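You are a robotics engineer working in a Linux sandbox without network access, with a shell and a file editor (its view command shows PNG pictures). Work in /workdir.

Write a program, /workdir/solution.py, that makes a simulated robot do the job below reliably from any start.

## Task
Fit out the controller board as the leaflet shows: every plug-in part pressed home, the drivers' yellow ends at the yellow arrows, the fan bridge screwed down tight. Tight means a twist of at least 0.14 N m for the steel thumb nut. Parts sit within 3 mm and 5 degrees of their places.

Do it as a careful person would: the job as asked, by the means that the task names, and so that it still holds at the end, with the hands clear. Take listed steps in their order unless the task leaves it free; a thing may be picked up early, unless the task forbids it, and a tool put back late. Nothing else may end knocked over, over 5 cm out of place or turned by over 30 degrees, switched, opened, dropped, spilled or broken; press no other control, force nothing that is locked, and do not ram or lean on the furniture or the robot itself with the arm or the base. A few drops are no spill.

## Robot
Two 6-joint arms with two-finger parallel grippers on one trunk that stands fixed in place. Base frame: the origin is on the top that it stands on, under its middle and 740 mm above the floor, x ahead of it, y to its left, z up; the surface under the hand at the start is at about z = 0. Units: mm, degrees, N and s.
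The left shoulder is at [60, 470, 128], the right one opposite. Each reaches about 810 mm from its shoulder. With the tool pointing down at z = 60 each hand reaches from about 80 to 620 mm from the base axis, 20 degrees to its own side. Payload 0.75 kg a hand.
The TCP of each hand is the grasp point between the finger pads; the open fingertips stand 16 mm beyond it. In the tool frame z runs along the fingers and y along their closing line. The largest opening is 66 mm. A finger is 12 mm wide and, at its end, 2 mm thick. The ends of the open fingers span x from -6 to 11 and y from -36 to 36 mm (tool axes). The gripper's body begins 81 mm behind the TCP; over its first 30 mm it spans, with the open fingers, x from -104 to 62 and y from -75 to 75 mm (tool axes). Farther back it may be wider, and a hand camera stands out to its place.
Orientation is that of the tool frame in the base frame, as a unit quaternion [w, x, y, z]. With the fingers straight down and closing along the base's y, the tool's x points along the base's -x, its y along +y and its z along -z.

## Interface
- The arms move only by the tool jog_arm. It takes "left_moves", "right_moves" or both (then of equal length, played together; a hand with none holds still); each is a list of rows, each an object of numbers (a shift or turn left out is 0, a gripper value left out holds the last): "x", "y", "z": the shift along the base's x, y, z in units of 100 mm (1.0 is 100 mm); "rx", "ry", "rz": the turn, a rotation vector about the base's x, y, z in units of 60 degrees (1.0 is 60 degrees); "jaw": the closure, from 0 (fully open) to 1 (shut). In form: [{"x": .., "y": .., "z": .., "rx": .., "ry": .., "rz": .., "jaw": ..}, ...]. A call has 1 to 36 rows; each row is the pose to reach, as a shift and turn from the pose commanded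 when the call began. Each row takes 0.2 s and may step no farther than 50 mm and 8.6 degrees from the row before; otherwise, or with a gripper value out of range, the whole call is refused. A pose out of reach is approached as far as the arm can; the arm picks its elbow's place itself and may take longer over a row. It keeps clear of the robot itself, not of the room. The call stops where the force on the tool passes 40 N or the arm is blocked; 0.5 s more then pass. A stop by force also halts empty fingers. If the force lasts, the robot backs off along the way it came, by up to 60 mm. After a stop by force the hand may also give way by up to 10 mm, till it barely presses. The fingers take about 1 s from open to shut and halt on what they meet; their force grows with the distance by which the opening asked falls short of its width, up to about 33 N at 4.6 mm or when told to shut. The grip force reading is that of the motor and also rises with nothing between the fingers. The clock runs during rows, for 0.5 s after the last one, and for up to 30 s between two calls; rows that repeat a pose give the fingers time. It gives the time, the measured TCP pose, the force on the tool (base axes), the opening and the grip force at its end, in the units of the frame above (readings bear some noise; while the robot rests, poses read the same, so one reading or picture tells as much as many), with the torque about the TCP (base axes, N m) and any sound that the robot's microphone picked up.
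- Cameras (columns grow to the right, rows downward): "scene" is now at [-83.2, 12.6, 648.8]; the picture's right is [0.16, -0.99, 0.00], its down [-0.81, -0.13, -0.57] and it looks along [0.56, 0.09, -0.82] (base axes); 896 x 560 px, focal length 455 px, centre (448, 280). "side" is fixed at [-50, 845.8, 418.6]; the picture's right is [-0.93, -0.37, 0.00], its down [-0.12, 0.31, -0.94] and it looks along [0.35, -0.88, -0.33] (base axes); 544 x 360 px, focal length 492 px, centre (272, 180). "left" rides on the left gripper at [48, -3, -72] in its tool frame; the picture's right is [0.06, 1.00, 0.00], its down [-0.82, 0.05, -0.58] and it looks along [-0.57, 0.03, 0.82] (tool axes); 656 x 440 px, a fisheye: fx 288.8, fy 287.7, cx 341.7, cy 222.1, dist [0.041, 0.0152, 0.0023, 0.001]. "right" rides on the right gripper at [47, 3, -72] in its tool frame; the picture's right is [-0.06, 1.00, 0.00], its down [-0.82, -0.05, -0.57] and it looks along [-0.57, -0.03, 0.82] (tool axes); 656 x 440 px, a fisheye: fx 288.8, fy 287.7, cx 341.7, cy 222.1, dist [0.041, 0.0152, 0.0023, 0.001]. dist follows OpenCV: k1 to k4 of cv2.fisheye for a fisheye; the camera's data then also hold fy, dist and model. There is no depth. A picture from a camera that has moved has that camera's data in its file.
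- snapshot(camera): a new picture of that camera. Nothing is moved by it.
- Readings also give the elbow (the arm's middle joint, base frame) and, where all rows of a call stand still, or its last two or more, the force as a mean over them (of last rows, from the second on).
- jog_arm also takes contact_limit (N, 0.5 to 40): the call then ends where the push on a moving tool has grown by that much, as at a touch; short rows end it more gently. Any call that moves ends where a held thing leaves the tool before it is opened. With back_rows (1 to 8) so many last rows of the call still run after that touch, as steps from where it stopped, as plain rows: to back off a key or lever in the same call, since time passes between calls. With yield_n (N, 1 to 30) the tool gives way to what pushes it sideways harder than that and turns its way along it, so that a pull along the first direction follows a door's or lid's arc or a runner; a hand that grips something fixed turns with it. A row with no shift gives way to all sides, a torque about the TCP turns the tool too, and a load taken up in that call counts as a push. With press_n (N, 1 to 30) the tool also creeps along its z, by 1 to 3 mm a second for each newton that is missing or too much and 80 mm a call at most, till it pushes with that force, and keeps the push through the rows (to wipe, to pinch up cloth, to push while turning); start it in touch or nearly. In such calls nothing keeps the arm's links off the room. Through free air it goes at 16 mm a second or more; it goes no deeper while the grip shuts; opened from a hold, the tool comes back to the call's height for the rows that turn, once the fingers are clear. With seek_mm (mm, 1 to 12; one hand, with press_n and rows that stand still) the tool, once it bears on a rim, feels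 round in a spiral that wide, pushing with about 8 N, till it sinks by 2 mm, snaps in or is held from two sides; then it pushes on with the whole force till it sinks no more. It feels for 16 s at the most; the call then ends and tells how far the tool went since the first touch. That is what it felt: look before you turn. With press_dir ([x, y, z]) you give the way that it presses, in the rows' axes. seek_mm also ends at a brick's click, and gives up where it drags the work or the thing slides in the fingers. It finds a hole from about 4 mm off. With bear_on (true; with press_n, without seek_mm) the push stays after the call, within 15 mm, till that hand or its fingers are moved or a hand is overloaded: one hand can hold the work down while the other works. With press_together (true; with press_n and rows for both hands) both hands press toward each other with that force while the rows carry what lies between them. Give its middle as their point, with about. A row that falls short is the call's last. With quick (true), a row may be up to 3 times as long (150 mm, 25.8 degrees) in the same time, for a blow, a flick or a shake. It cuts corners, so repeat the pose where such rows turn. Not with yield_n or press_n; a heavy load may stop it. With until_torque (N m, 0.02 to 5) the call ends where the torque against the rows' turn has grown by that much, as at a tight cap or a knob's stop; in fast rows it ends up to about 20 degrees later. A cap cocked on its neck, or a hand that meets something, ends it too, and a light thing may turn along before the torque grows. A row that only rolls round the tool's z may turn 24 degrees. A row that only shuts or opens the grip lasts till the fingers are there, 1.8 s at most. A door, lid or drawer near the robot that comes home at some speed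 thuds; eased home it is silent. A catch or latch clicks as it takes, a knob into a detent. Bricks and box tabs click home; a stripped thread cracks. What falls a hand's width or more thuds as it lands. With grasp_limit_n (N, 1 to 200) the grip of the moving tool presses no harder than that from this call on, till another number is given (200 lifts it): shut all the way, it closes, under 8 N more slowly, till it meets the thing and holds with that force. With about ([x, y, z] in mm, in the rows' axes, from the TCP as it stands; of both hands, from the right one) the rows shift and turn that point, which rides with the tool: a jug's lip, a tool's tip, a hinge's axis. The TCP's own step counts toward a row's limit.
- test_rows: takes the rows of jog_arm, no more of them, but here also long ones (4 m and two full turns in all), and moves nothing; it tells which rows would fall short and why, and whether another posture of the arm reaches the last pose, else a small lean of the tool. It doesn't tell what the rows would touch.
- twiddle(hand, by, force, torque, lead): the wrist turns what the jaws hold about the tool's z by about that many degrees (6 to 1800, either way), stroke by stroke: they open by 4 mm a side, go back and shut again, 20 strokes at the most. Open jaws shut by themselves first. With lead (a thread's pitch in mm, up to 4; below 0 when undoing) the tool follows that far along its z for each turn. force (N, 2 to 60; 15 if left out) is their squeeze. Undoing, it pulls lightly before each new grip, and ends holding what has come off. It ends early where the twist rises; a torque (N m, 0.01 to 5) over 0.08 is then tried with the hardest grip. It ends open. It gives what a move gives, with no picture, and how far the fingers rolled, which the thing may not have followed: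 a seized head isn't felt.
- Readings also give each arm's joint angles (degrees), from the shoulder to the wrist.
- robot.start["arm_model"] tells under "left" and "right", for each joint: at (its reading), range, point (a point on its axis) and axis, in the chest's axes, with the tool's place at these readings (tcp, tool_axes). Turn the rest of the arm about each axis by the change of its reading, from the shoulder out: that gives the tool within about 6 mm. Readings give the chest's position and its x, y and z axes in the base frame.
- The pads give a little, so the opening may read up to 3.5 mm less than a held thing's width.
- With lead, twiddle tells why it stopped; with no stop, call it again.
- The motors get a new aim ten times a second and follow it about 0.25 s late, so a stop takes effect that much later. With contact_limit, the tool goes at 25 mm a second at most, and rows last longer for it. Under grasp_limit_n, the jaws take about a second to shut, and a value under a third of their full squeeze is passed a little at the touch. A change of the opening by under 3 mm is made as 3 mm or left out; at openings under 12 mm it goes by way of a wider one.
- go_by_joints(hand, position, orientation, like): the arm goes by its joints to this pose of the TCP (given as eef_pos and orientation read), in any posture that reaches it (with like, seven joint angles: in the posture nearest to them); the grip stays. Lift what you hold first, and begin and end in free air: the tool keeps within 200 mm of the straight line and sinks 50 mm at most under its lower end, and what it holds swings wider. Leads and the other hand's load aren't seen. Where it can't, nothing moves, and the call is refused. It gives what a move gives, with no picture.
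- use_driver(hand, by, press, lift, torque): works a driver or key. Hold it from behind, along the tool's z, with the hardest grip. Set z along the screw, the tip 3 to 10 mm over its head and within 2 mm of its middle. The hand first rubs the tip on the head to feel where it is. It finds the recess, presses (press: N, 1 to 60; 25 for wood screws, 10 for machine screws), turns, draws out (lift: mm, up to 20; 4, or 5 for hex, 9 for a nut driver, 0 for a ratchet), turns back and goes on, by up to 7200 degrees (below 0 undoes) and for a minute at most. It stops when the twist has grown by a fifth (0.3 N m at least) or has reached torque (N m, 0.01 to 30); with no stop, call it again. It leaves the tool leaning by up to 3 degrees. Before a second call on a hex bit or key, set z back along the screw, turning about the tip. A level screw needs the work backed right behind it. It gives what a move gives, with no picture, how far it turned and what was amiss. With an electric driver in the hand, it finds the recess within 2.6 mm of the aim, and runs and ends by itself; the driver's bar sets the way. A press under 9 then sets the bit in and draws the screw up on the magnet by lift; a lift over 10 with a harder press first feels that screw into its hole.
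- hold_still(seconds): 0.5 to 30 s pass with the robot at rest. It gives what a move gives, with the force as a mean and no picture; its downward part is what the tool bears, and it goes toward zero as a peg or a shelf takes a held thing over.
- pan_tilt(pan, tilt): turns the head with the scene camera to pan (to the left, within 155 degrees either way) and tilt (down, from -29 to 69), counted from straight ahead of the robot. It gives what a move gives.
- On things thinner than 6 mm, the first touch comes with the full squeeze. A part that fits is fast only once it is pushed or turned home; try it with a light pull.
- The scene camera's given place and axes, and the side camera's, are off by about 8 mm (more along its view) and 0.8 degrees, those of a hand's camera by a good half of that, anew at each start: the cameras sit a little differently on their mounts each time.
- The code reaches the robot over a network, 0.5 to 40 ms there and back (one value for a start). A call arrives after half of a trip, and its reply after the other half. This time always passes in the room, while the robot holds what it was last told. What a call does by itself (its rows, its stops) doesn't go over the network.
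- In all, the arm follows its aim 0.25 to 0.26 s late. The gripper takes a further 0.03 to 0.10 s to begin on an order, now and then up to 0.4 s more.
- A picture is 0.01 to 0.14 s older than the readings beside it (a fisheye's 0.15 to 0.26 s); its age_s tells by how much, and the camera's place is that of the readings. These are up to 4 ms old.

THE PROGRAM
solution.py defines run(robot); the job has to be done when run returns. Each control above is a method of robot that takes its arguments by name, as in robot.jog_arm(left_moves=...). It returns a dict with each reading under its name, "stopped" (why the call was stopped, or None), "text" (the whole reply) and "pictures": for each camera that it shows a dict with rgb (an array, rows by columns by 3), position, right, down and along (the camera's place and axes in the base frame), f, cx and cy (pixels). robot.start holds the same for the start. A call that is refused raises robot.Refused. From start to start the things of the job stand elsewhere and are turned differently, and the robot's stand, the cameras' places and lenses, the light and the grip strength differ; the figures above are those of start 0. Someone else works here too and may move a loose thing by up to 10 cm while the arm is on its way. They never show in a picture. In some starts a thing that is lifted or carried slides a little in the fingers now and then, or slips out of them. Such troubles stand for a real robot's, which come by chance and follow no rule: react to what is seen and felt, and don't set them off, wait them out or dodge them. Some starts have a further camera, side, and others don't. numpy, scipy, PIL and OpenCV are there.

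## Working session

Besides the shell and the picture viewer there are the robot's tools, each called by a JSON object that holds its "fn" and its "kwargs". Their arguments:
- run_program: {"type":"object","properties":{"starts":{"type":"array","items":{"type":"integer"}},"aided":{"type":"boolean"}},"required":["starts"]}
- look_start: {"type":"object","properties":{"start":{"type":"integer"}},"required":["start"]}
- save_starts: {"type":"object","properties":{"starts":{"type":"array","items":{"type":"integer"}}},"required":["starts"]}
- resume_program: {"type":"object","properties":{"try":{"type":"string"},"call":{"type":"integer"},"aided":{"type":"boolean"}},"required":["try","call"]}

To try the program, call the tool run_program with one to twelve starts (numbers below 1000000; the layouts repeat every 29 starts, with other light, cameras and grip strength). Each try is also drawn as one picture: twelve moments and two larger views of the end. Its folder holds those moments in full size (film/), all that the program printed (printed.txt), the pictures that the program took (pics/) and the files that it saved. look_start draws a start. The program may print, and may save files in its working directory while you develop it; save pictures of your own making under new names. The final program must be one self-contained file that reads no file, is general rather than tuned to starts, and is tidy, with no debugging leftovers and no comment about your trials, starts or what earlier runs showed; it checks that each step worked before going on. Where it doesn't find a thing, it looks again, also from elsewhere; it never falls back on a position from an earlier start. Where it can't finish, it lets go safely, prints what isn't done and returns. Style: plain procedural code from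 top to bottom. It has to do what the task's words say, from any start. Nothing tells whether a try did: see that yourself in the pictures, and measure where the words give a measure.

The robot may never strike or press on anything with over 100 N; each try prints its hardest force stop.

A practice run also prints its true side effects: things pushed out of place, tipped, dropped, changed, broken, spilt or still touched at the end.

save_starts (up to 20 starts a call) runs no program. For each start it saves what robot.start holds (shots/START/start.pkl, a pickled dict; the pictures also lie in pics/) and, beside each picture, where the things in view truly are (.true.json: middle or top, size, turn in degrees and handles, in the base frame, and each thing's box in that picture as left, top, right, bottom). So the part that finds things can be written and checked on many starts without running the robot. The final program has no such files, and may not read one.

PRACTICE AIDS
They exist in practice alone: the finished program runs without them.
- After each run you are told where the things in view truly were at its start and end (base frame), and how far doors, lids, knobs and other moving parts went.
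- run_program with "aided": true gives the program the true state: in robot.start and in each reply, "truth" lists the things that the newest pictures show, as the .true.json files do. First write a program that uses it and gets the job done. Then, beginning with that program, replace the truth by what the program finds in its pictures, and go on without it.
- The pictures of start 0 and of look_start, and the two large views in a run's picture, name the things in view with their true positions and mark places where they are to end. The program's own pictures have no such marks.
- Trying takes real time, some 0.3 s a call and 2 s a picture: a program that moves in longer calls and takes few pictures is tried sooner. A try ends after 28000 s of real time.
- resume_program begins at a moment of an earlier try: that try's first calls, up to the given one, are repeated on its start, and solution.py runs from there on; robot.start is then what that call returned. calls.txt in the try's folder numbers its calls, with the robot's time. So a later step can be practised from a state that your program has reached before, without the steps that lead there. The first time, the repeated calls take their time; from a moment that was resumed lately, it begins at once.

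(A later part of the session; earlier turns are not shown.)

```bash
cd /workdir; cat src/f_search.py src/g_look.py
```

```text
# ---------------------------------------------------------------- telling paints apart

LEVELS = 32


def paint_table():
    """For each paint, how likely each colour is under any shade and sheen; the last row is for unknown things."""
    random = np.random.default_rng(1)
    count, rows = 60000, []
    for (*colour, shade, gleam), shiny in zip(PAINTS.values(), SHINY):
        chances = random.random((3, count, 1))
        light = (np.array(colour) / 255) ** 2.2 * np.exp(random.normal(0, shade, (count, 1)))
        light *= np.exp(random.normal(0, 0.04 + 0.08 * np.ptp(colour) / max(colour) + 0.05 * shiny, (count, 3)))
        light *= np.where(chances[0] < 0.25 * shiny, 1.5 * (PAINT_COLOURS[0] / 255) ** 2.2, 1)
        light *= np.where(chances[1] < 0.15, random.uniform(0.1, 0.7, (count, 1)), 1)
        light += random.exponential(gleam, (count, 1)) * np.where(chances[2] < 0.15, 10, 1)
        counts = np.bincount(colour_cells(255 * light ** (1 / 2.2) + random.normal(0, 2.5, (count, 3))), minlength=LEVELS ** 3)
        rows.append(gaussian_filter(counts.reshape((LEVELS,) * 3) / count, 0.6, mode="reflect").ravel() + 2e-7)
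    unknown = gaussian_filter(np.mean(rows, 0).reshape((LEVELS,) * 3), 1.0, mode="reflect").ravel()
    return np.array([*rows, unknown], np.float32)


def colour_cells(colours):
    levels = (np.sqrt(np.clip(colours, 0, 244) / 245) * LEVELS).astype(int)
    return (levels[..., 0] * LEVELS + levels[..., 1]) * LEVELS + levels[..., 2]


PAINT_TABLE = paint_table()


def background_odds(cells, paints, error=1.5):
    """How likely each pixel's colour is if it shows what is known to be there, allowing for small errors of place."""
    odds = 0.1 * PAINT_TABLE[-1][cells]
    for paint in np.unique(paints):
        share = np.minimum(2 * blur((paints == paint).astype(np.float32), error), 1)
        odds += 0.9 * share * PAINT_TABLE[paint][cells]
    return odds


def paint_evidence(cells, background, paint):
    return np.log(np.clip(PAINT_TABLE[paint, cells] / background, 0.08, 12))


# ---------------------------------------------------------------- finding how a part lies

PATCH, PATCH_CELL, SAMPLES, BEARINGS = 128, 0.55, 72, 8
FLAT_TURNS = np.array([frame(up, np.roll(up, 1)).T for up in (X, -X, Y, -Y, Z, -Z)])
# For each round of the search: poses kept, offspring of each, their shake (mm), their twist (radians) and the maps' softness.
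STAGES = [(644, 4, 3.0, 0.05, 3), (200, 8, 2.2, 0.14, 3), (100, 12, 1.3, 0.12, 2),
          (50, 20, 0.9, 0.09, 2), (25, 30, 0.5, 0.06, 1), (14, 40, 0.3, 0.035, 1)]


def sphere_points(count):
    heights = 1 - (2 * np.arange(count) + 1) / count
    angles = np.arange(count) * np.pi * (3 - np.sqrt(5))
    return np.c_[np.sqrt(1 - heights ** 2)[:, None] * np.c_[np.cos(angles), np.sin(angles)], heights]


ASPECT_DIRECTIONS = sphere_points(260)


@functools.cache
def aspects(kind):
    """For each direction to look from: evenly spread points of the faces and of the edges that are seen."""
    shape, random, rows = SHAPES[kind], np.random.default_rng(2), []
    steps = np.linspace(-shape.radius, shape.radius, 44)
    flat = np.stack(np.meshgrid(steps, steps), -1).reshape(-1, 2)
    edges = shape.edges
    planes = shape.seen.planes[edges.solids[:, None], edges.faces]
    for direction in ASPECT_DIRECTIONS:
        eye = shape.middle + 150 * direction
        rays = unit(shape.middle + flat @ frame(direction, X + 0.3 * Y)[:, :2].T - eye)
        ranges, solids, _ = cast(shape.seen, eye, rays)
        hit = np.nonzero(solids >= 0)[0]
        faces = hit[np.linspace(0, len(hit) - 1, SAMPLES).astype(int)]
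        facing = (planes[..., :3] @ eye > planes[..., 3]).sum(1)
        clear = cast(shape.seen, eye, unit(edges.points - eye))[0] > norm(edges.points - eye, axis=1) - 0.5
        weights = edges.lengths * norm(np.cross(edges.tangents, direction), axis=1) * clear
        weights *= np.where(edges.rounded, facing == 1, facing > 0) * np.where(facing == 1, 1, 0.6) * shape.boldness
        chosen = np.searchsorted(np.cumsum(weights), (np.arange(SAMPLES) + random.random()) / SAMPLES * weights.sum())
        rows.append((eye + rays[faces] * ranges[faces, None], shape.paints[solids[faces]], len(hit) * (steps[1] - steps[0]) ** 2,
                     edges.points[chosen], edges.tangents[chosen], weights.sum()))
    faces, paints, areas, points, tangents, lengths = (np.array(column) for column in zip(*rows))
    return Record(points=(np.concatenate([faces, points], 1) - shape.middle).astype(np.float32), paints=paints,
                  areas=areas, tangents=tangents.astype(np.float32), lengths=lengths)


def make_patch(view, centre, known):
    """A view redrawn as seen straight toward centre, with what known things lead one to expect in it."""
    eye = view.pose[:3, 3]
    depth = norm(centre - eye)
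    axes = frame(centre - eye, view.pose[:3, 0])
    steps = (np.arange(PATCH) - (PATCH - 1) / 2) * PATCH_CELL
    rays = unit(np.stack([*np.meshgrid(steps, steps), np.full((PATCH, PATCH), depth)], -1)) @ axes.T
    pixels = pixels_of(view, eye + rays)
    colours = sample(view.smooth, pixels)
    hits = trace([*known, *view.fingers], eye, rays.reshape(-1, 3))
    paints = hits.paints.reshape(PATCH, PATCH)
    cells = colour_cells(colours)
    hidden = (paints == PAINT_NAMES.index("finger")) & (hits.ranges.reshape(PATCH, PATCH) < depth - 22)
    usable = cv2.erode(((sample(view.valid, pixels) > 0.99) & ~hidden).astype(np.uint8), np.ones((5, 5))).astype(np.float32)
    tones = blur(np.sqrt(colours + np.float32(4)), 0.8)
    slopes = np.stack([cv2.Sobel(tones, cv2.CV_32F, *order, scale=1 / 8) for order in ((1, 0), (0, 1))], -1)
    angles = np.arange(BEARINGS) * np.pi / BEARINGS
    strengths = norm(slopes @ np.array([-np.sin(angles), np.cos(angles)], np.float32), axis=2)
    strengths = np.maximum(strengths - 0.6 * np.roll(strengths, BEARINGS // 2, 2), 0)
    lines = strengths ** 2 / (strengths ** 2 + (0.8 * view.grain) ** 2)
    expected = cv2.dilate((cv2.morphologyEx(hits.paints.reshape(PATCH, PATCH).astype(np.uint8), cv2.MORPH_GRADIENT, np.ones((3, 3))) > 0).astype(np.uint8), np.ones((3, 3)))
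    lines = (lines * (1 - 0.5 * expected[..., None]) - 0.25) * usable[..., None]
    return Record(view=view, eye=eye, axes=axes, depth=depth, rays=rays, cells=cells, usable=usable, lines=lines,
                  ranges=hits.ranges.reshape(PATCH, PATCH), background=background_odds(cells, paints))


def patch_maps(patch, kind, softness):
    """The evidence for each paint of a kind of part, and for edges of each bearing, blurred by softness."""
    paints = np.zeros((len(PAINTS), PATCH, PATCH), np.float32)
    for paint in np.unique(SHAPES[kind].paints):
        paints[paint] = blur(paint_evidence(patch.cells, patch.background, paint) * patch.usable, 0.5 * softness)
    spread = cv2.dilate(patch.lines, cv2.getStructuringElement(cv2.MORPH_ELLIPSE, (2 * int(softness) + 1,) * 2))
    return paints.ravel(), np.moveaxis(blur(spread, 0.6 * softness), 2, 0).ravel()


def quick_scores(kind, patches, maps, turns, middles):
    table, total = aspects(kind), 0
    for patch, (paints, lines) in zip(patches, maps):
        aspect = (np.einsum("hij,hi->hj", turns, patch.eye - middles) @ ASPECT_DIRECTIONS.T).argmax(1)
        into = (turns.transpose(0, 2, 1) @ patch.axes).astype(np.float32)
        points = table.points[aspect] @ into + ((middles - patch.eye) @ patch.axes).astype(np.float32)[:, None]
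        spots = points[..., :2] * (np.float32(patch.depth / PATCH_CELL) / points[..., 2:]) + np.float32(PATCH / 2)
        spots = np.clip(spots, 0, PATCH - 1).astype(np.int32)
        spots = spots[..., 1] * PATCH + spots[..., 0]
        seen = points[..., 2] < patch.ranges.ravel()[spots] + 4
        tangents = table.tangents[aspect] @ into[:, :, :2]
        bearings = np.rint(np.arctan2(tangents[..., 1], tangents[..., 0]) * (BEARINGS / np.pi)).astype(np.int32) % BEARINGS
        faces = paints[table.paints[aspect] * PATCH ** 2 + spots[:, :SAMPLES]] * seen[:, :SAMPLES]
        edges = lines[bearings * PATCH ** 2 + spots[:, SAMPLES:]] * seen[:, SAMPLES:]
        nearness = (patch.depth / points[:, 0, 2]) ** 2
        total = total + nearness * (faces.mean(1) * table.areas[aspect] + 4 * edges.mean(1) * table.lengths[aspect])
    return total / len(patches)


def lowest_points(kind, turns, middles):
    shape = SHAPES[kind]
    return (turns[:, 2] @ (shape.corners - shape.middle).T).min(1) + middles[:, 2]


def evolve(kind, patches, turns, middles, stages, freedom=np.eye(6)):
    """Shakes poses ever more finely, as far as freedom lets them move, and keeps those that agree best with the patches."""
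    random = np.random.default_rng(3)
    for keep, brood, shake, twist, softness in stages:
        maps = [patch_maps(patch, kind, softness) for patch in patches]
        steps = random.normal(size=(keep, brood, 6)) * np.repeat([shake, twist], 3) @ freedom
        steps[:, 0] = 0
        turns = Rotation.from_rotvec(steps[..., 3:].reshape(-1, 3)).as_matrix() @ np.repeat(turns[:keep], brood, 0)
        middles = (middles[:keep, None] + steps[..., :3]).reshape(-1, 3)
        middles[:, 2] -= np.minimum(lowest_points(kind, turns, middles), 0)
        scores = quick_scores(kind, patches, maps, turns, middles).reshape(keep, brood)
        best = np.arange(keep) * brood + scores.argmax(1)
        best = best[np.argsort(-scores.max(1))]
        turns, middles = turns[best], middles[best]
        repeats = np.tril(likeness(kind, turns, turns) > np.cos(1.5 * twist + 0.1), -1).any(1)
        order = np.argsort(repeats, kind="stable")
        turns, middles = turns[order], middles[order]
    return [pose(turn, middle - turn @ SHAPES[kind].middle) for turn, middle in zip(turns[:6], middles)]


def likely_poses(kind, patches, centre):
    """The few poses of a part near centre that agree best with the patches, by a search over all its turns."""
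    yaws = Rotation.from_rotvec(np.outer(np.arange(24) * np.pi / 12, Z)).as_matrix()
    turns = np.r_[(yaws[:, None] @ FLAT_TURNS).reshape(-1, 3, 3), Rotation.random(500, np.random.default_rng(4)).as_matrix()]
    return evolve(kind, patches, turns, np.tile(centre, (len(turns), 1)), STAGES)


def nearby_poses(kind, patches, guess, freedom=np.eye(6)):
    """The few poses near a guess that agree best with the patches."""
    turns, middles = np.tile(guess[:3, :3], (50, 1, 1)), np.tile(carry(guess, SHAPES[kind].middle), (50, 1))
    return evolve(kind, patches, turns, middles, [(50, 8, 2.5, 0.15, 2), *STAGES[3:]], freedom)[:3]


def likeness(kind, first, second):
    """The cosine of the angle between turns, where turns that a part's symmetry makes alike count as the same."""
    axes = np.einsum("aik,bik->abk", first, second)
    if kind == "nut":
        return axes[..., 2]
    sideways = axes[..., 0] + axes[..., 1]
    return (axes[..., 2] + (sideways if kind == "driver" else np.abs(sideways)) - 1) / 2


def refine(thing, views, known, reaches=(3, 2, 1.5, 1.2), prior=np.diag(np.repeat([3, 0.15], 3) ** -2.0), anchor=None):
    """Moves a thing till its edges meet those in the views. Returns the share of its edges that were met."""
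    first = thing.pose if anchor is None else anchor
    for number, reach in enumerate(reaches):
        if number % 2 == 0:
            seen = [visible_edges(view, thing, known) for view in views]
        matrix, pull = prior, prior @ step_between(thing.pose, first)
        met = total = 0
        for view, edges in zip(views, seen):
            if len(edges.index):
                misses, weights, moves = edge_terms(view, thing.pose, edges, reach)
                weights = weights * thing.shape.boldness[edges.index]
                met += np.sum(weights * tapered(misses, 1.5))
                total += np.sum(np.minimum(edges.spans, 6) / 6 * thing.shape.boldness[edges.index])
                weighted = moves.T * weights * tapered(misses, 1.2 * reach) / 0.5 ** 2
                matrix, pull = matrix + weighted @ moves, pull + weighted @ misses
        thing.pose = nudged(thing.pose, np.linalg.solve(matrix, pull))
    thing.certainty = matrix
    return FAINTNESS.get(thing.kind, 1) * met / max(total, 1)


def exact_score(thing, patches):
    """The evidence of the colours for a thing, in mm2 a view, from drawing it into the patches."""
    total = 0
    for patch in patches:
        hits = trace([thing], patch.eye, patch.rays.reshape(-1, 3))
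        own = (hits.things == 0) & (hits.ranges < patch.ranges.ravel() + 1)
        evidence = paint_evidence(patch.cells.ravel()[own], patch.background.ravel()[own], hits.paints[own])
        total += evidence @ patch.usable.ravel()[own] * PATCH_CELL ** 2
    return total / len(patches)


def judged(kind, places, views, known, patches, **options):
    """The best of some guesses at a part's pose, each refined. Its trust is above zero as far as it is really there."""
    found = []
    for place in places:
        thing = Record(kind=kind, shape=SHAPES[kind], pose=place)
        thing.met = refine(thing, views, known, **options)
        colour = exact_score(thing, patches)
        thing.score = colour / FAINTNESS.get(kind, 1) ** 2 + 900 * thing.met
        thing.trust = (thing.met - 0.25) * np.clip(colour / (2.5 * thing.shape.radius ** 2), 0.25, 1) * (1.5 if kind == "driver" else 1)
        found.append(thing)
    return max(found, key=lambda thing: thing.score)


def fit_part(kind, centre, views, known, guesses=None):
    """The part of this kind near centre as the views show it. Without guesses, all its turns are searched."""
    patches = [make_patch(view, centre, known) for view in views]
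    return judged(kind, guesses or likely_poses(kind, patches, centre), views, known, patches)


# ---------------------------------------------------------------- taking pictures with the hands

@functools.cache
def field_of_view(height, width, x, y, radius):
    rows, columns = np.indices((height, width))
    inside = (np.minimum(rows, height - 1 - rows) > 2) & (np.minimum(columns, width - 1 - columns) > 2)
    return (inside & (np.hypot(columns - x, rows - y) < radius)).astype(np.float32)


def make_view(picture, camera):
    """A picture with its colours balanced on the mat."""
    lens = Record(focal=np.array([picture["f"], picture.get("fy", picture["f"])]),
                  centre=np.array([picture["cx"], picture["cy"]]), dist=picture.get("dist"))
    image = picture["rgb"].astype(np.float32)
    field = field_of_view(*image.shape[:2], *lens.centre, np.inf if lens.dist is None else 1.11 * lens.focal[0])
    valid = field > 0
    mat = (mat_mask(image) > 0) & valid
    gains = PAINT_COLOURS[0] / np.median(image[mat], 0) if mat.sum() > 3000 else np.ones(3)
    noise = 1.5 * np.median(np.abs(image - blur(image, 1.0))[valid]) * gains.mean()
    balanced = (image * gains).astype(np.float32)
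    return Record(lens=lens, pose=camera, valid=field, fingers=[], grain=0.3 + 0.03 * noise,
                  smooth=cv2.convertScaleAbs(blur(balanced, 0.55 + 0.08 * noise)), sharp=blur(balanced, 0.5))


def edges_met(view, thing):
    edges = visible_edges(view, thing, [])
    return np.mean(edge_terms(view, thing.pose, edges, 2)[1]) if len(edges.index) > 30 else 0


def locate(view, doubt, origin, board, others):
    """Corrects a view's pose, known to within doubt, by the grid and the board. Returns what they tell of it."""
    guess, prior = view.pose, inverse(doubt)
    marks = grid_marks(view)
    spread = np.sqrt(np.trace(doubt[3:, 3:]) / 3)
    if spread > 0.009 and len(marks.rays) > 25:
        view.pose, lines = grid_lock(view, marks, 1.2 * spread)
        step = step_between(guess, view.pose)
        likely = doubt[:2, 2:] @ np.linalg.solve(doubt[2:, 2:], step[2:])
        view.pose[:2, 3] += likely + (origin - lines - likely + GRID_PITCH / 2) % GRID_PITCH - GRID_PITCH / 2
        if board is not None:
            view.pose = max((shift(x, y, 0) @ view.pose for x in (0, -GRID_PITCH, GRID_PITCH) for y in (0, -GRID_PITCH, GRID_PITCH)),
                            key=lambda camera: edges_met(Record(**{**vars(view), "pose": camera}), board))
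        marks = grid_marks(view)
    for number, reach in enumerate((8, 5, 3, 2, 1.5, 1.2)):
        misses, moves = grid_terms(view.pose, marks, origin)
        weights = marks.strengths * tapered(misses, 1.2 * reach) / 0.5 ** 2
        view.marks_met = np.sum(np.abs(misses) < 1), len(misses)
        matrix, pull = moves.T * weights @ moves, -moves.T * weights @ misses
        if board is not None and number > 1:
            if number % 2 == 0:
                edges = visible_edges(view, board, others)
            if len(edges.index) > 10:
                misses, weights, moves = edge_terms(view, board.pose, edges, reach)
                moves[:, 3:] += np.cross(board.pose[:3, 3] - view.pose[:3, 3], moves[:, :3])
                weighted = moves.T * weights * tapered(misses, 1.2 * reach) / 0.7 ** 2
                matrix, pull = matrix + weighted @ moves, pull - weighted @ misses
        view.pose = nudged(view.pose, np.linalg.solve(matrix + prior, pull + prior @ step_between(view.pose, guess)))
    return matrix


def look(job, arm):
    """A picture of a hand's camera, with the camera's true pose. The arm's model learns from it."""
    picture = job.robot.snapshot(camera=arm.hand)["pictures"][arm.hand]
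    arm.joints = joints_for(arm, read_camera(picture) @ inverse(arm.mount), arm.joints)
    camera, moves = model_camera(arm, arm.joints)
    view = make_view(picture, camera)
    view.hand, view.gap, view.joints, view.picture = arm.hand, arm.gap, arm.joints, picture  # dev
    view.fingers = fingers_at(camera @ arm.grip, arm.gap)
    if job.grid is None:
        view.pose, job.grid = grid_lock(view, grid_marks(view), 0.06)
    doubt = moves @ arm.doubt @ moves.T + np.diag((1.5 * MODEL_NOISE) ** 2)
    certainty = locate(view, doubt, job.grid, job.board, job.things + in_hands(job, arm))
    met, count = view.marks_met
    view.located = met > 0.6 * count and np.linalg.eigvalsh(certainty * np.outer(MODEL_NOISE, MODEL_NOISE))[0] > 0.5
    if met <= 0.6 * count:
        view.pose = tool_at(arm) @ inverse(arm.grip)
    if view.located:
        sighting = Record(joints=arm.joints, pose=view.pose, certainty=inverse(inverse(certainty) + np.diag(MODEL_NOISE ** 2)))
        arm.sightings = arm.sightings[:20] + arm.sightings[20:][-30:] + [sighting]
        calibrate(arm, 3 if len(arm.sightings) < 8 else 1)
        camera = model_camera(arm, arm.joints)[0]
    arm.fix = Record(camera=camera, step=step_between(camera, view.pose))
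    view.tool = view.pose @ arm.grip
    view.fingers = fingers_at(view.tool, arm.gap)
    return view


def other_arm(job, arm):
    return job.arms["left" if arm.hand == "right" else "right"]


def in_hands(job, arm):
    """The other hand's fingers and what either hand holds, where they now are."""
    other = other_arm(job, arm)
    held = [make_thing(one.held.kind, tool_at(one) @ one.held.in_hand) for one in (arm, other) if one.held]
    return fingers_at(tool_at(other), other.gap) + held


def find_fingers(arm, views):
    """Measures where the fingers are in the camera's frame, from their outline in some views."""
    tool = inverse(true_mount(arm))
    prior = np.diag(np.repeat([1.0, 0.006], 3) ** -2)
    first = tool
    for reach in (6, 4, 3, 2, 1.5):
        matrix, pull = prior, prior @ step_between(tool, first)
        for view in views:
            level = Record(**{**vars(view), "pose": shift(0, 0, 500), "fingers": []})
            for finger in fingers_at(level.pose @ tool, view.gap):
                edges = visible_edges(level, finger, [])
                misses, weights, moves = edge_terms(level, finger.pose, edges, reach)
                moves[:, 3:] += np.cross(finger.pose[:3, 3] - level.pose[:3, 3] - tool[:3, 3], moves[:, :3])
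                outline = (edges.own.sum(0) == 1) & (edges.points[:, 2] > -25)
                weighted = moves.T * weights * outline * tapered(misses, 1.2 * reach) / len(views)
                matrix, pull = matrix + weighted @ moves, pull + weighted @ misses
        tool = nudged(tool, np.linalg.solve(matrix, pull))
    arm.grip = tool
```

```bash
cd /workdir; cat src/h_move.py src/i_room.py src/j_travel.py
```

```text
# ---------------------------------------------------------------- moving the arms

TIP = np.array([3.2, 0, 16.3])
ROW_MM, ROW_DEGREES, ROW_COUNT = 46, 8.2, 36


def take_reply(job, reply):
    job.reply = reply
    for arm in job.arms.values():
        readings = np.delete(reply[arm.hand + "_joint angles"], 2)
        arm.joints = joints_for(arm, read_tool(reply, arm.hand), arm.senses * readings + arm.zeros)
        arm.gap = reply[arm.hand + "_finger_gap"]
    return reply


def between(first, last, share):
    return nudged(first, share * step_between(first, last))


def play(job, arm, commands, jaw=None, **options):
    """Sends commanded poses as rows, split where they step too far. Returns the last reply."""
    poses = [arm.command]
    for command in commands:
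        first = poses[-1]
        count = int(max(distance(first, command) / ROW_MM, angle_between(first, command) / ROW_DEGREES)) + 1
        poses += [between(first, command, k / count) for k in range(1, count + 1)]
    arm.jaw = arm.jaw if jaw is None else jaw
    for first in range(1, len(poses), ROW_COUNT):
        batch = poses[first:first + ROW_COUNT]
        steps = [step_between(arm.command, command) / np.repeat([100, np.radians(60)], 3) for command in batch]
        rows = [dict(zip(("x", "y", "z", "rx", "ry", "rz"), step.tolist())) for step in steps]
        if jaw is not None:
            rows[0]["jaw"] = float(jaw)
        reply = take_reply(job, job.robot.jog_arm(**{arm.hand + "_moves": rows}, **options))
        arm.command = batch[-1]
        if reply["stopped"] or "press_n" in options:
            log(job, "stop", arm.hand, reply["stopped"], reply[arm.hand + "_contact_force"])  # dev
            swing(job, arm, arm.joints, rest=False)
            return reply
    return reply


def resting_command(arm):
    """The command at which the joints have no pull to leave their places."""
    return chain(arm, arm.joints + arm.leads[:, 0])[0]


def swing(job, arm, joints, rest=True):
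    """Moves by the joints. This also makes the commanded pose a known one again after a stop."""
    first = arm.joints
    sides = np.sign(joints - first) * (np.abs(joints - first) > 0.3)
    aim = joints + arm.leads[:, 0] + sides * arm.leads[:, 1]
    command = chain(arm, aim)[0]
    x, y, z, w = Rotation.from_matrix(command[:3, :3]).as_quat()
    reply = take_reply(job, job.robot.go_by_joints(hand=arm.hand, position=command[:3, 3].tolist(), orientation=[w, x, y, z],
                                                   like=np.insert(arm.senses * (aim - arm.zeros), 2, 0).tolist()))
    arm.command, arm.in_step = (resting_command(arm), False) if reply["stopped"] else (command, True)
    if rest and not reply["stopped"]:
        play(job, arm, [chain(arm, joints + arm.leads[:, 0])[0]])
        learn_leads(arm, first, joints, sides * (np.abs(joints - first) > 3), 0.2)
    return not reply["stopped"]


def learn_leads(arm, first, wanted, sides, noise=0.08):
    """Updates, for each joint, how far it sags and how far friction holds it back."""
    for joint, side in enumerate(sides):
        doubt = arm.lead_doubts[joint]
        doubt += np.diag([0.3, 0.1]) ** 2 * min(1, 0.01 + np.abs(wanted - first).max() / 90) * FRICTION[joint]
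        if side:
            along = np.array([1, side])
            gain = doubt @ along / (along @ doubt @ along + noise ** 2)
            arm.leads[joint] += gain * np.clip(wanted[joint] - arm.joints[joint], -1, 1)
            doubt -= np.outer(gain, along @ doubt)


def drive(job, arm, path, jaw=None, holds=2, relax=True, **options):
    """Takes the joints along a path of readings, aiming each past its friction, and lets them rest at the end."""
    first = arm.joints
    aims, last, sides = [], first, np.zeros(6)
    for joints in path:
        moved = np.abs(joints - last) > 0.025
        sides, last = np.where(moved, np.sign(joints - last), sides), np.where(moved, joints, last)
        aims.append(joints + arm.leads[:, 0] + sides * arm.leads[:, 1])
    aims += aims[-1:] * holds + [path[-1] + arm.leads[:, 0]] * relax
    reply = play(job, arm, [chain(arm, aim)[0] for aim in aims], jaw, **options)
    if arm.in_step and holds and not reply["stopped"]:
        learn_leads(arm, first, path[-1], sides)
    return reply


def line_path(arm, joints, tool, step):
    """Joint readings that take the tool straight from where it is at joints to a pose."""
    first, path = tool_at(arm, joints), [joints]
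    count = int(max(distance(first, tool) / step, angle_between(first, tool) / 7)) + 1
    for k in range(1, count + 1):
        path.append(joints_to(arm, between(first, tool, k / count), path[-1]))
    return path[1:]


def tip_miss(arm, tool):
    return carry(tool_at(arm), TIP) - carry(tool, TIP)


def settle(job, arm, tool, within, tries=4):
    """Brings the fingertips to a pose to within so many mm, by small corrections."""
    for _ in range(tries):
        if norm(tip_miss(arm, tool)) < within and angle_between(tool_at(arm), tool) < 0.5 + within / 2:
            break
        drive(job, arm, line_path(arm, arm.joints, tool, 6))


def glide(job, arm, tool, step=12, **options):
    """Takes the tool along a straight line, so many mm a row."""
    return drive(job, arm, line_path(arm, arm.joints, tool, step), **options)


def creep(job, arm, tool, limit):
    """Goes slowly to a pose, or till a touch. The joints' friction can pass for one, so it goes on while it gains ground."""
    for _ in range(4):
        left = norm(tip_miss(arm, tool))
        if not glide(job, arm, tool, 3, contact_limit=limit)["stopped"]:
            return True
        if norm(tip_miss(arm, tool)) > left - 1:
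            break
    return False


def set_jaws(job, arm, opening):
    return play(job, arm, [arm.command], 1 - opening / FULL_GAP)


# ---------------------------------------------------------------- the room that a hand needs and has

MAP_CORNER, MAP_SIZE = np.array([-150, -450]), (900, 1200)
MARGINS = (0.6, 1.5, 3, 12)
STRAY_HEIGHT = 22
BODY = planes_of([box((-104, 66), (-76, 76), (-200, -81), "finger"), box((-50, 50), (-50, 50), (-300, -200), "finger")])


def skin(solids, spacing):
    """Points on the sides of solids, in rings that lie closer where a solid is narrow."""
    points = []
    for solid in solids:
        share, length = 0, norm(solid.upper[0] - solid.lower[0])
        while share < 1:
            ring = solid.lower + share * (solid.upper - solid.lower)
            step = spacing * np.clip(norm(ring[2] - ring[0]) / 25, 0.45, 1.2)
            for a, b in zip(ring, np.roll(ring, -1, 0)):
                points += list(np.linspace(a, b, int(norm(b - a) / step) + 1, endpoint=False))
            share += step / length
    return np.array(points)


FINGER_SKIN = skin(finger_solids(1), 4.5)
BODY_SKIN = np.array([(x, y, z) for x in np.linspace(-104, 66, 10) for y in np.linspace(-76, 76, 9)
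                      for z in np.linspace(-81, -200, 6) if z == -81 or abs(y) == 76 or x in (-104, 66)]
                     + [(x, y, z) for x in (-45, 45) for y in (-45, 45) for z in (-230, -260, -295)])


def finger_points(gaps, reach=100):
    """Points on both fingers, up to reach behind the tips, in the tool's frame for each opening."""
    points = FINGER_SKIN[FINGER_SKIN[:, 2] > TIP[2] - reach] + np.multiply.outer(np.asarray(gaps) / 2, Y)[..., None, :]
    return np.concatenate([points, points * [1, -1, 1]], -2)


def carry_each(poses, points):
    return points @ np.swapaxes(poses[..., :3, :3], -1, -2) + poses[..., None, :3, 3]


def relief(things):
    """Maps of how high things stand, one mm a cell, widened by each of the margins. The widest allows for stray parts."""
    heights = np.zeros(MAP_SIZE, np.float32)
    for thing in things:
        for solid, planes in zip(thing.shape.firm, thing.shape.bulk.planes):
            corners = carry(thing.pose, np.r_[solid.lower, solid.upper])[:, :2] - MAP_CORNER
            low = np.clip(np.floor(corners.min(0)), 0, MAP_SIZE).astype(int)
            high = np.clip(np.ceil(corners.max(0)) + 1, 0, MAP_SIZE).astype(int)
            normals = planes[:, :3] @ thing.pose[:3, :3].T
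            rises = np.where(np.abs(normals[:, 2]) < 1e-4, 1e-4, normals[:, 2])
            cells = np.moveaxis(np.mgrid[low[0]:high[0], low[1]:high[1]], 0, 2) + MAP_CORNER
            levels = (planes[:, 3] + normals @ thing.pose[:3, 3] - cells @ normals[:, :2].T) / rises
            top, bottom = levels[..., rises > 0].min(2), levels[..., rises < 0].max(2)
            window = heights[low[0]:high[0], low[1]:high[1]]
            np.maximum(window, np.where(top >= bottom, top, 0), out=window)
    discs = [(np.hypot(*np.mgrid[-int(m) - 1:int(m) + 2, -int(m) - 1:int(m) + 2]) <= m + 0.45).astype(np.uint8) for m in MARGINS]
    maps = [cv2.dilate(heights, disc) for disc in discs]
    return [*maps[:-1], np.maximum(maps[-1], STRAY_HEIGHT)]


def headroom(heights, points):
    """How far the lowest of each set of points lies over a map of heights."""
    cells = np.clip(np.rint(points[..., :2] - MAP_CORNER).astype(np.int32), 0, np.array(MAP_SIZE) - 1)
    return (points[..., 2] - heights[cells[..., 0], cells[..., 1]]).min(-1)


def side_room(maps, points):
    """The widest margin that each set of points keeps from things; below zero by as much as it sinks into them."""
    room = np.minimum(headroom(maps[0], points) - 0.7, 0)
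    for margin, heights in zip(MARGINS[:3], maps):
        room = np.where(headroom(heights, points) >= 0.7, margin, room)
    return room


def hand_headroom(maps, tools, gap, carried=np.zeros((0, 3))):
    """How far a hand, and points that it carries, stay over things and a wide margin round them."""
    return headroom(maps[-1], carry_each(tools, np.r_[finger_points(gap)[::5], BODY_SKIN, carried]))


def hands_apart(tool, gap, tools, gaps, reach=45):
    """How far the fingers of hands at some poses stay from those of another hand, up to reach behind their tips."""
    relative = inverse(tool) @ tools
    rooms = []
    for points, width in ((carry_each(relative, finger_points(gaps, reach)), gap),
                          (carry_each(inverse(relative), finger_points(gap, reach)), np.reshape(gaps, (-1, 1)))):
        points[..., 1] = np.abs(points[..., 1]) - width / 2
        rooms.append(clearance(FINGERS[1].bulk, points.reshape(-1, 3)).reshape(len(tools), -1).min(1))
    return np.minimum(*rooms)


def bodies_apart(tool, tools):
    """How far hands at some poses stay from the body of another hand, and it from theirs."""
    points = np.r_[BODY_SKIN, finger_points(30)[::9]]
    return np.minimum(*(clearance(BODY, carry_each(relative, points).reshape(-1, 3)).reshape(len(tools), -1).min(1)
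                        for relative in (inverse(tool) @ tools, inverse(tools) @ tool)))


# ---------------------------------------------------------------- ways to grip a part

# The blocks by which each kind of part may be pinched, as ranges of x, y and z.
GRIP_BLOCKS = {"driver": [((-4.5, 9.4), (-6.35, 6.35), (4.05, 17)), ((-10.2, 10.2), (-7.6, 7.6), (0, 4.05))],
               "red fuse": [((-2.4, 2.4), (-9.5, 9.5), (0, 12.2))], "blue fuse": [((-2.4, 2.4), (-9.5, 9.5), (0, 12.2))],
               "relay": [((-7.6, 7.6), (-11.5, 11.5), (0, 24.8))], "memory stick": [((-4, 4), (-8.3, 8.3), (0.8, 33.8))],
               "nut": [((-9.8, 9.8), (-9.8, 9.8), (4, 13.1))], "bridge": [((-19.6, 19.6), (-19.6, 19.6), (6, 21))],
               **{name: [((-5.9, 5.9), (-width / 2, width / 2), (0, 13.9))] for name, width in PLUG_WIDTHS.items()}}
PAD = np.array([(x, 0, TIP[2] - depth) for depth in (0, 1.4, 2.8, 4.2, 5.6) for x in TIP[0] + np.linspace(-4.5, 4.5, 10)])


def select(record, index):
    return Record(**{name: column[index] for name, column in vars(record).items()})


def room_on_part(shape, tools, widths):
    """How far the fingers stay from sinking into the part that they pinch, there and on their way in."""
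    points = finger_points(widths, 22)[:, ::2] * [1.15, 1, 1] - [0.5, 0, 0]
    points = np.concatenate([points + back * Z for back in (1, -5, -11)], 1)
    return clearance(shape.bulk, carry_each(tools, points).reshape(-1, 3)).reshape(len(tools), -1).min(1)


@functools.cache
def grips_of(kind):
    """Tool poses in a part's frame at which the fingertips can pinch it, with its width there and how well it is held."""
    tools, widths, holds = [], [], []
    for ranges in np.array(GRIP_BLOCKS[kind], float):
        for closing in (0, 1):
            across, face = 1 - closing, ranges.copy()
            if kind == "nut":
                face[across] = -2.6, 2.6
            spots = np.tile(face.mean(1), (49, 1))
            spots[:, [across, 2]] = np.reshape(np.meshgrid(*np.linspace(face[[across, 2], 0] + 0.8, face[[across, 2], 1] - 0.8, 7).T), (2, -1)).T
            for angle in range(0, 360, 15):
                for side in (1, -1):
                    approach = turn_about(np.eye(3)[closing], angle) @ -Z
                    turn = frame(approach, np.cross(side * np.eye(3)[closing], approach))
                    pads = spots[:, None] + (PAD - TIP) @ turn.T
                    inside = np.clip(np.minimum(pads - face[:, 0], face[:, 1] - pads)[..., [across, 2]].min(2) + 0.5, 0, 1)
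                    tips = inside.reshape(49, 5, 10)[:, 0] * inside.reshape(49, 5, 10)[:, 2]
                    lever = np.abs(tips @ (PAD[:10, 0] - TIP[0])) / (tips.sum(1) + 1e-6)
                    for index in np.nonzero(tips.sum(1) > 3)[0]:
                        tools.append(pose(turn, spots[index] - turn @ TIP))
                        widths.append(np.ptp(ranges[closing]))
                        holds.append(np.sqrt(inside[index].mean()) - 0.08 * lever[index])
    grips = Record(tools=np.array(tools), widths=np.array(widths), holds=np.array(holds))
    grips = select(grips, in_batches(functools.partial(room_on_part, SHAPES[kind]), 200, grips.tools, grips.widths) > -0.2)
    if kind == "nut":
        turns = np.array([pose(turn_about(Z, angle)) for angle in (0, 30, 60)])
        grips = Record(tools=(turns[:, None] @ grips.tools).reshape(-1, 4, 4), widths=np.tile(grips.widths, 3), holds=np.tile(grips.holds, 3))
    return grips


def turning_grips():
    """Grips with a nut's axis on the tool's axis, so that the wrist can turn it."""
    heights = np.tile([5.0, 6.5, 8.0], 24)
    tools = [pose(turn_about(Z, 15 * (k // 3)) @ frame(-Z, X), (0, 0, height + TIP[2])) for k, height in enumerate(heights)]
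    return Record(tools=np.array(tools), widths=np.full(72, 19.6), holds=1.3 - heights / 14)


# ---------------------------------------------------------------- getting from place to place

UPRIGHT_WRIST = np.array([0, 0, 0, 0, 60, 0])


def obstacle(solids, place):
    return Record(kind="obstacle", pose=place, shape=Record(firm=solids, bulk=planes_of(solids)))


def surroundings(job, board):
    """What the hands keep away from without looking: the robot itself and all that lies beside the board's work place."""
    robot = [cylinder(0, 0, 52, (0, 16), "black"), cylinder(0, 0, 36, (0, 900), "black")]
    for arm in job.arms.values():
        robot += [cylinder(*arm.shoulder[:2], 104, (0, 25), "black"), cylinder(*arm.shoulder[:2], 80, (0, 200), "black")]
    beside = [box((-200, 140), (-600, -290), (0, 42), "paper"), box((-200, 222), (365, 600), (0, 130), "paper")]
    return [obstacle(robot, np.eye(4)), obstacle(beside, board), obstacle(leaflet_solids(), board @ shift(192, 450, 0))]


def room_maps(job, *without):
    things = [thing for thing in job.things if not any(thing is other for other in without)]
    return relief([*job.surroundings, *things] + [job.board] * (job.board is not None))


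def carried_points(arm):
    return carry(arm.held.in_hand, arm.held.shape.edges.points[::6]) if arm.held else np.zeros((0, 3))


def way_is_clear(job, arm, maps, stops):
    """Whether the hand passes over all things and by the other hand, going by its joints from stop to stop."""
    path = np.concatenate([np.linspace(a, b, int(np.abs((b - a) / [2, 2, 2, 4, 4, 8]).max()) + 2) for a, b in zip(stops, stops[1:])])
    tools = np.array([model_camera(arm, joints)[0] for joints in path]) @ arm.grip
    other = other_arm(job, arm)
    rooms = np.minimum(hand_headroom(maps, tools, arm.gap, carried_points(arm)), bodies_apart(tool_at(other), tools) - 10)
    near = norm(tools[:, :3, 3] - tool_at(other)[:3, 3], axis=1) < 160
    if near.any():
        rooms[near] = np.minimum(rooms[near], hands_apart(tool_at(other), other.gap, tools[near], np.full(near.sum(), arm.gap), 100) - 14)
    leaving = norm(tools[:, :3, 3] - tools[0, :3, 3], axis=1) < 25
    return (rooms > np.where(leaving, min(rooms[0] - 2, 3), 3)).all()


def route(job, arm, maps, goal):
    """Stops on a clear way to these joints, or None. The shoulder lifts the arm as far as is needed."""
    for rises in sorted(itertools.product((0, 5, 10, 18, 30), repeat=2), key=sum):
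        stops = [joints - rise * np.eye(6)[1] for joints, rise in zip((arm.joints, goal), rises) if rise] + [goal]
        if way_is_clear(job, arm, maps, [arm.joints, *stops]):
            return stops


def travel(job, arm, maps, goal):
    """Takes an arm to these joints by a clear way, sending the other one home if it is in the way."""
    stops, other = route(job, arm, maps, goal), other_arm(job, arm)
    if stops is None and not other.held and np.abs(other.joints - other.home).max() > 5:
        go_home(job, other, maps)
        stops = route(job, arm, maps, goal)
    return stops is not None and follow(job, arm, stops)


def follow(job, arm, stops):
    try:
        return all(swing(job, arm, joints, rest=joints is stops[-1]) for joints in stops)
    except job.robot.Refused:
        return False


def go_home(job, arm, maps):
    stops = route(job, arm, maps, arm.home)
    return stops is not None and follow(job, arm, stops)


def viewing_poses(arm, target, reach, headings, slopes, raised=15):
    """The tool poses at which the camera sees target from this far, raised degrees above the picture's middle.

    It looks toward each heading (degrees about z), each slope (degrees) away from straight down."""
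    turns = np.array([turn_about(Z, heading) @ turn_about(Y, -slope) @ frame(-Z, Y) for heading in headings for slope in slopes])
    return np.array([pose(turn @ turn_about(X, -raised), target - reach * turn[:, 2]) for turn in turns]) @ arm.grip


def look_at(job, arm, maps, target, reach, heading, slope=20, leeway=40):
    """A view of target from about this side, or None if the hand cannot get there."""
    turns, leans = np.linspace(-leeway, leeway, 2 * (leeway // 20) + 1), np.array([0, -8, 8, -16, 16, 26])
    tools = viewing_poses(arm, target, reach, heading + turns, slope + leans)
    joints = joints_to(arm, tools, UPRIGHT_WRIST)
    costs = np.add.outer(np.abs(turns), 1.5 * np.abs(leans)).ravel()
    costs[(joint_room(arm, joints) < 3) | (hand_headroom(maps, tools, arm.gap, carried_points(arm)) < 8)] = np.inf
    for index in np.argsort(costs)[:3]:
        if costs[index] < np.inf and travel(job, arm, maps, joints[index]):
            return look(job, arm)
```

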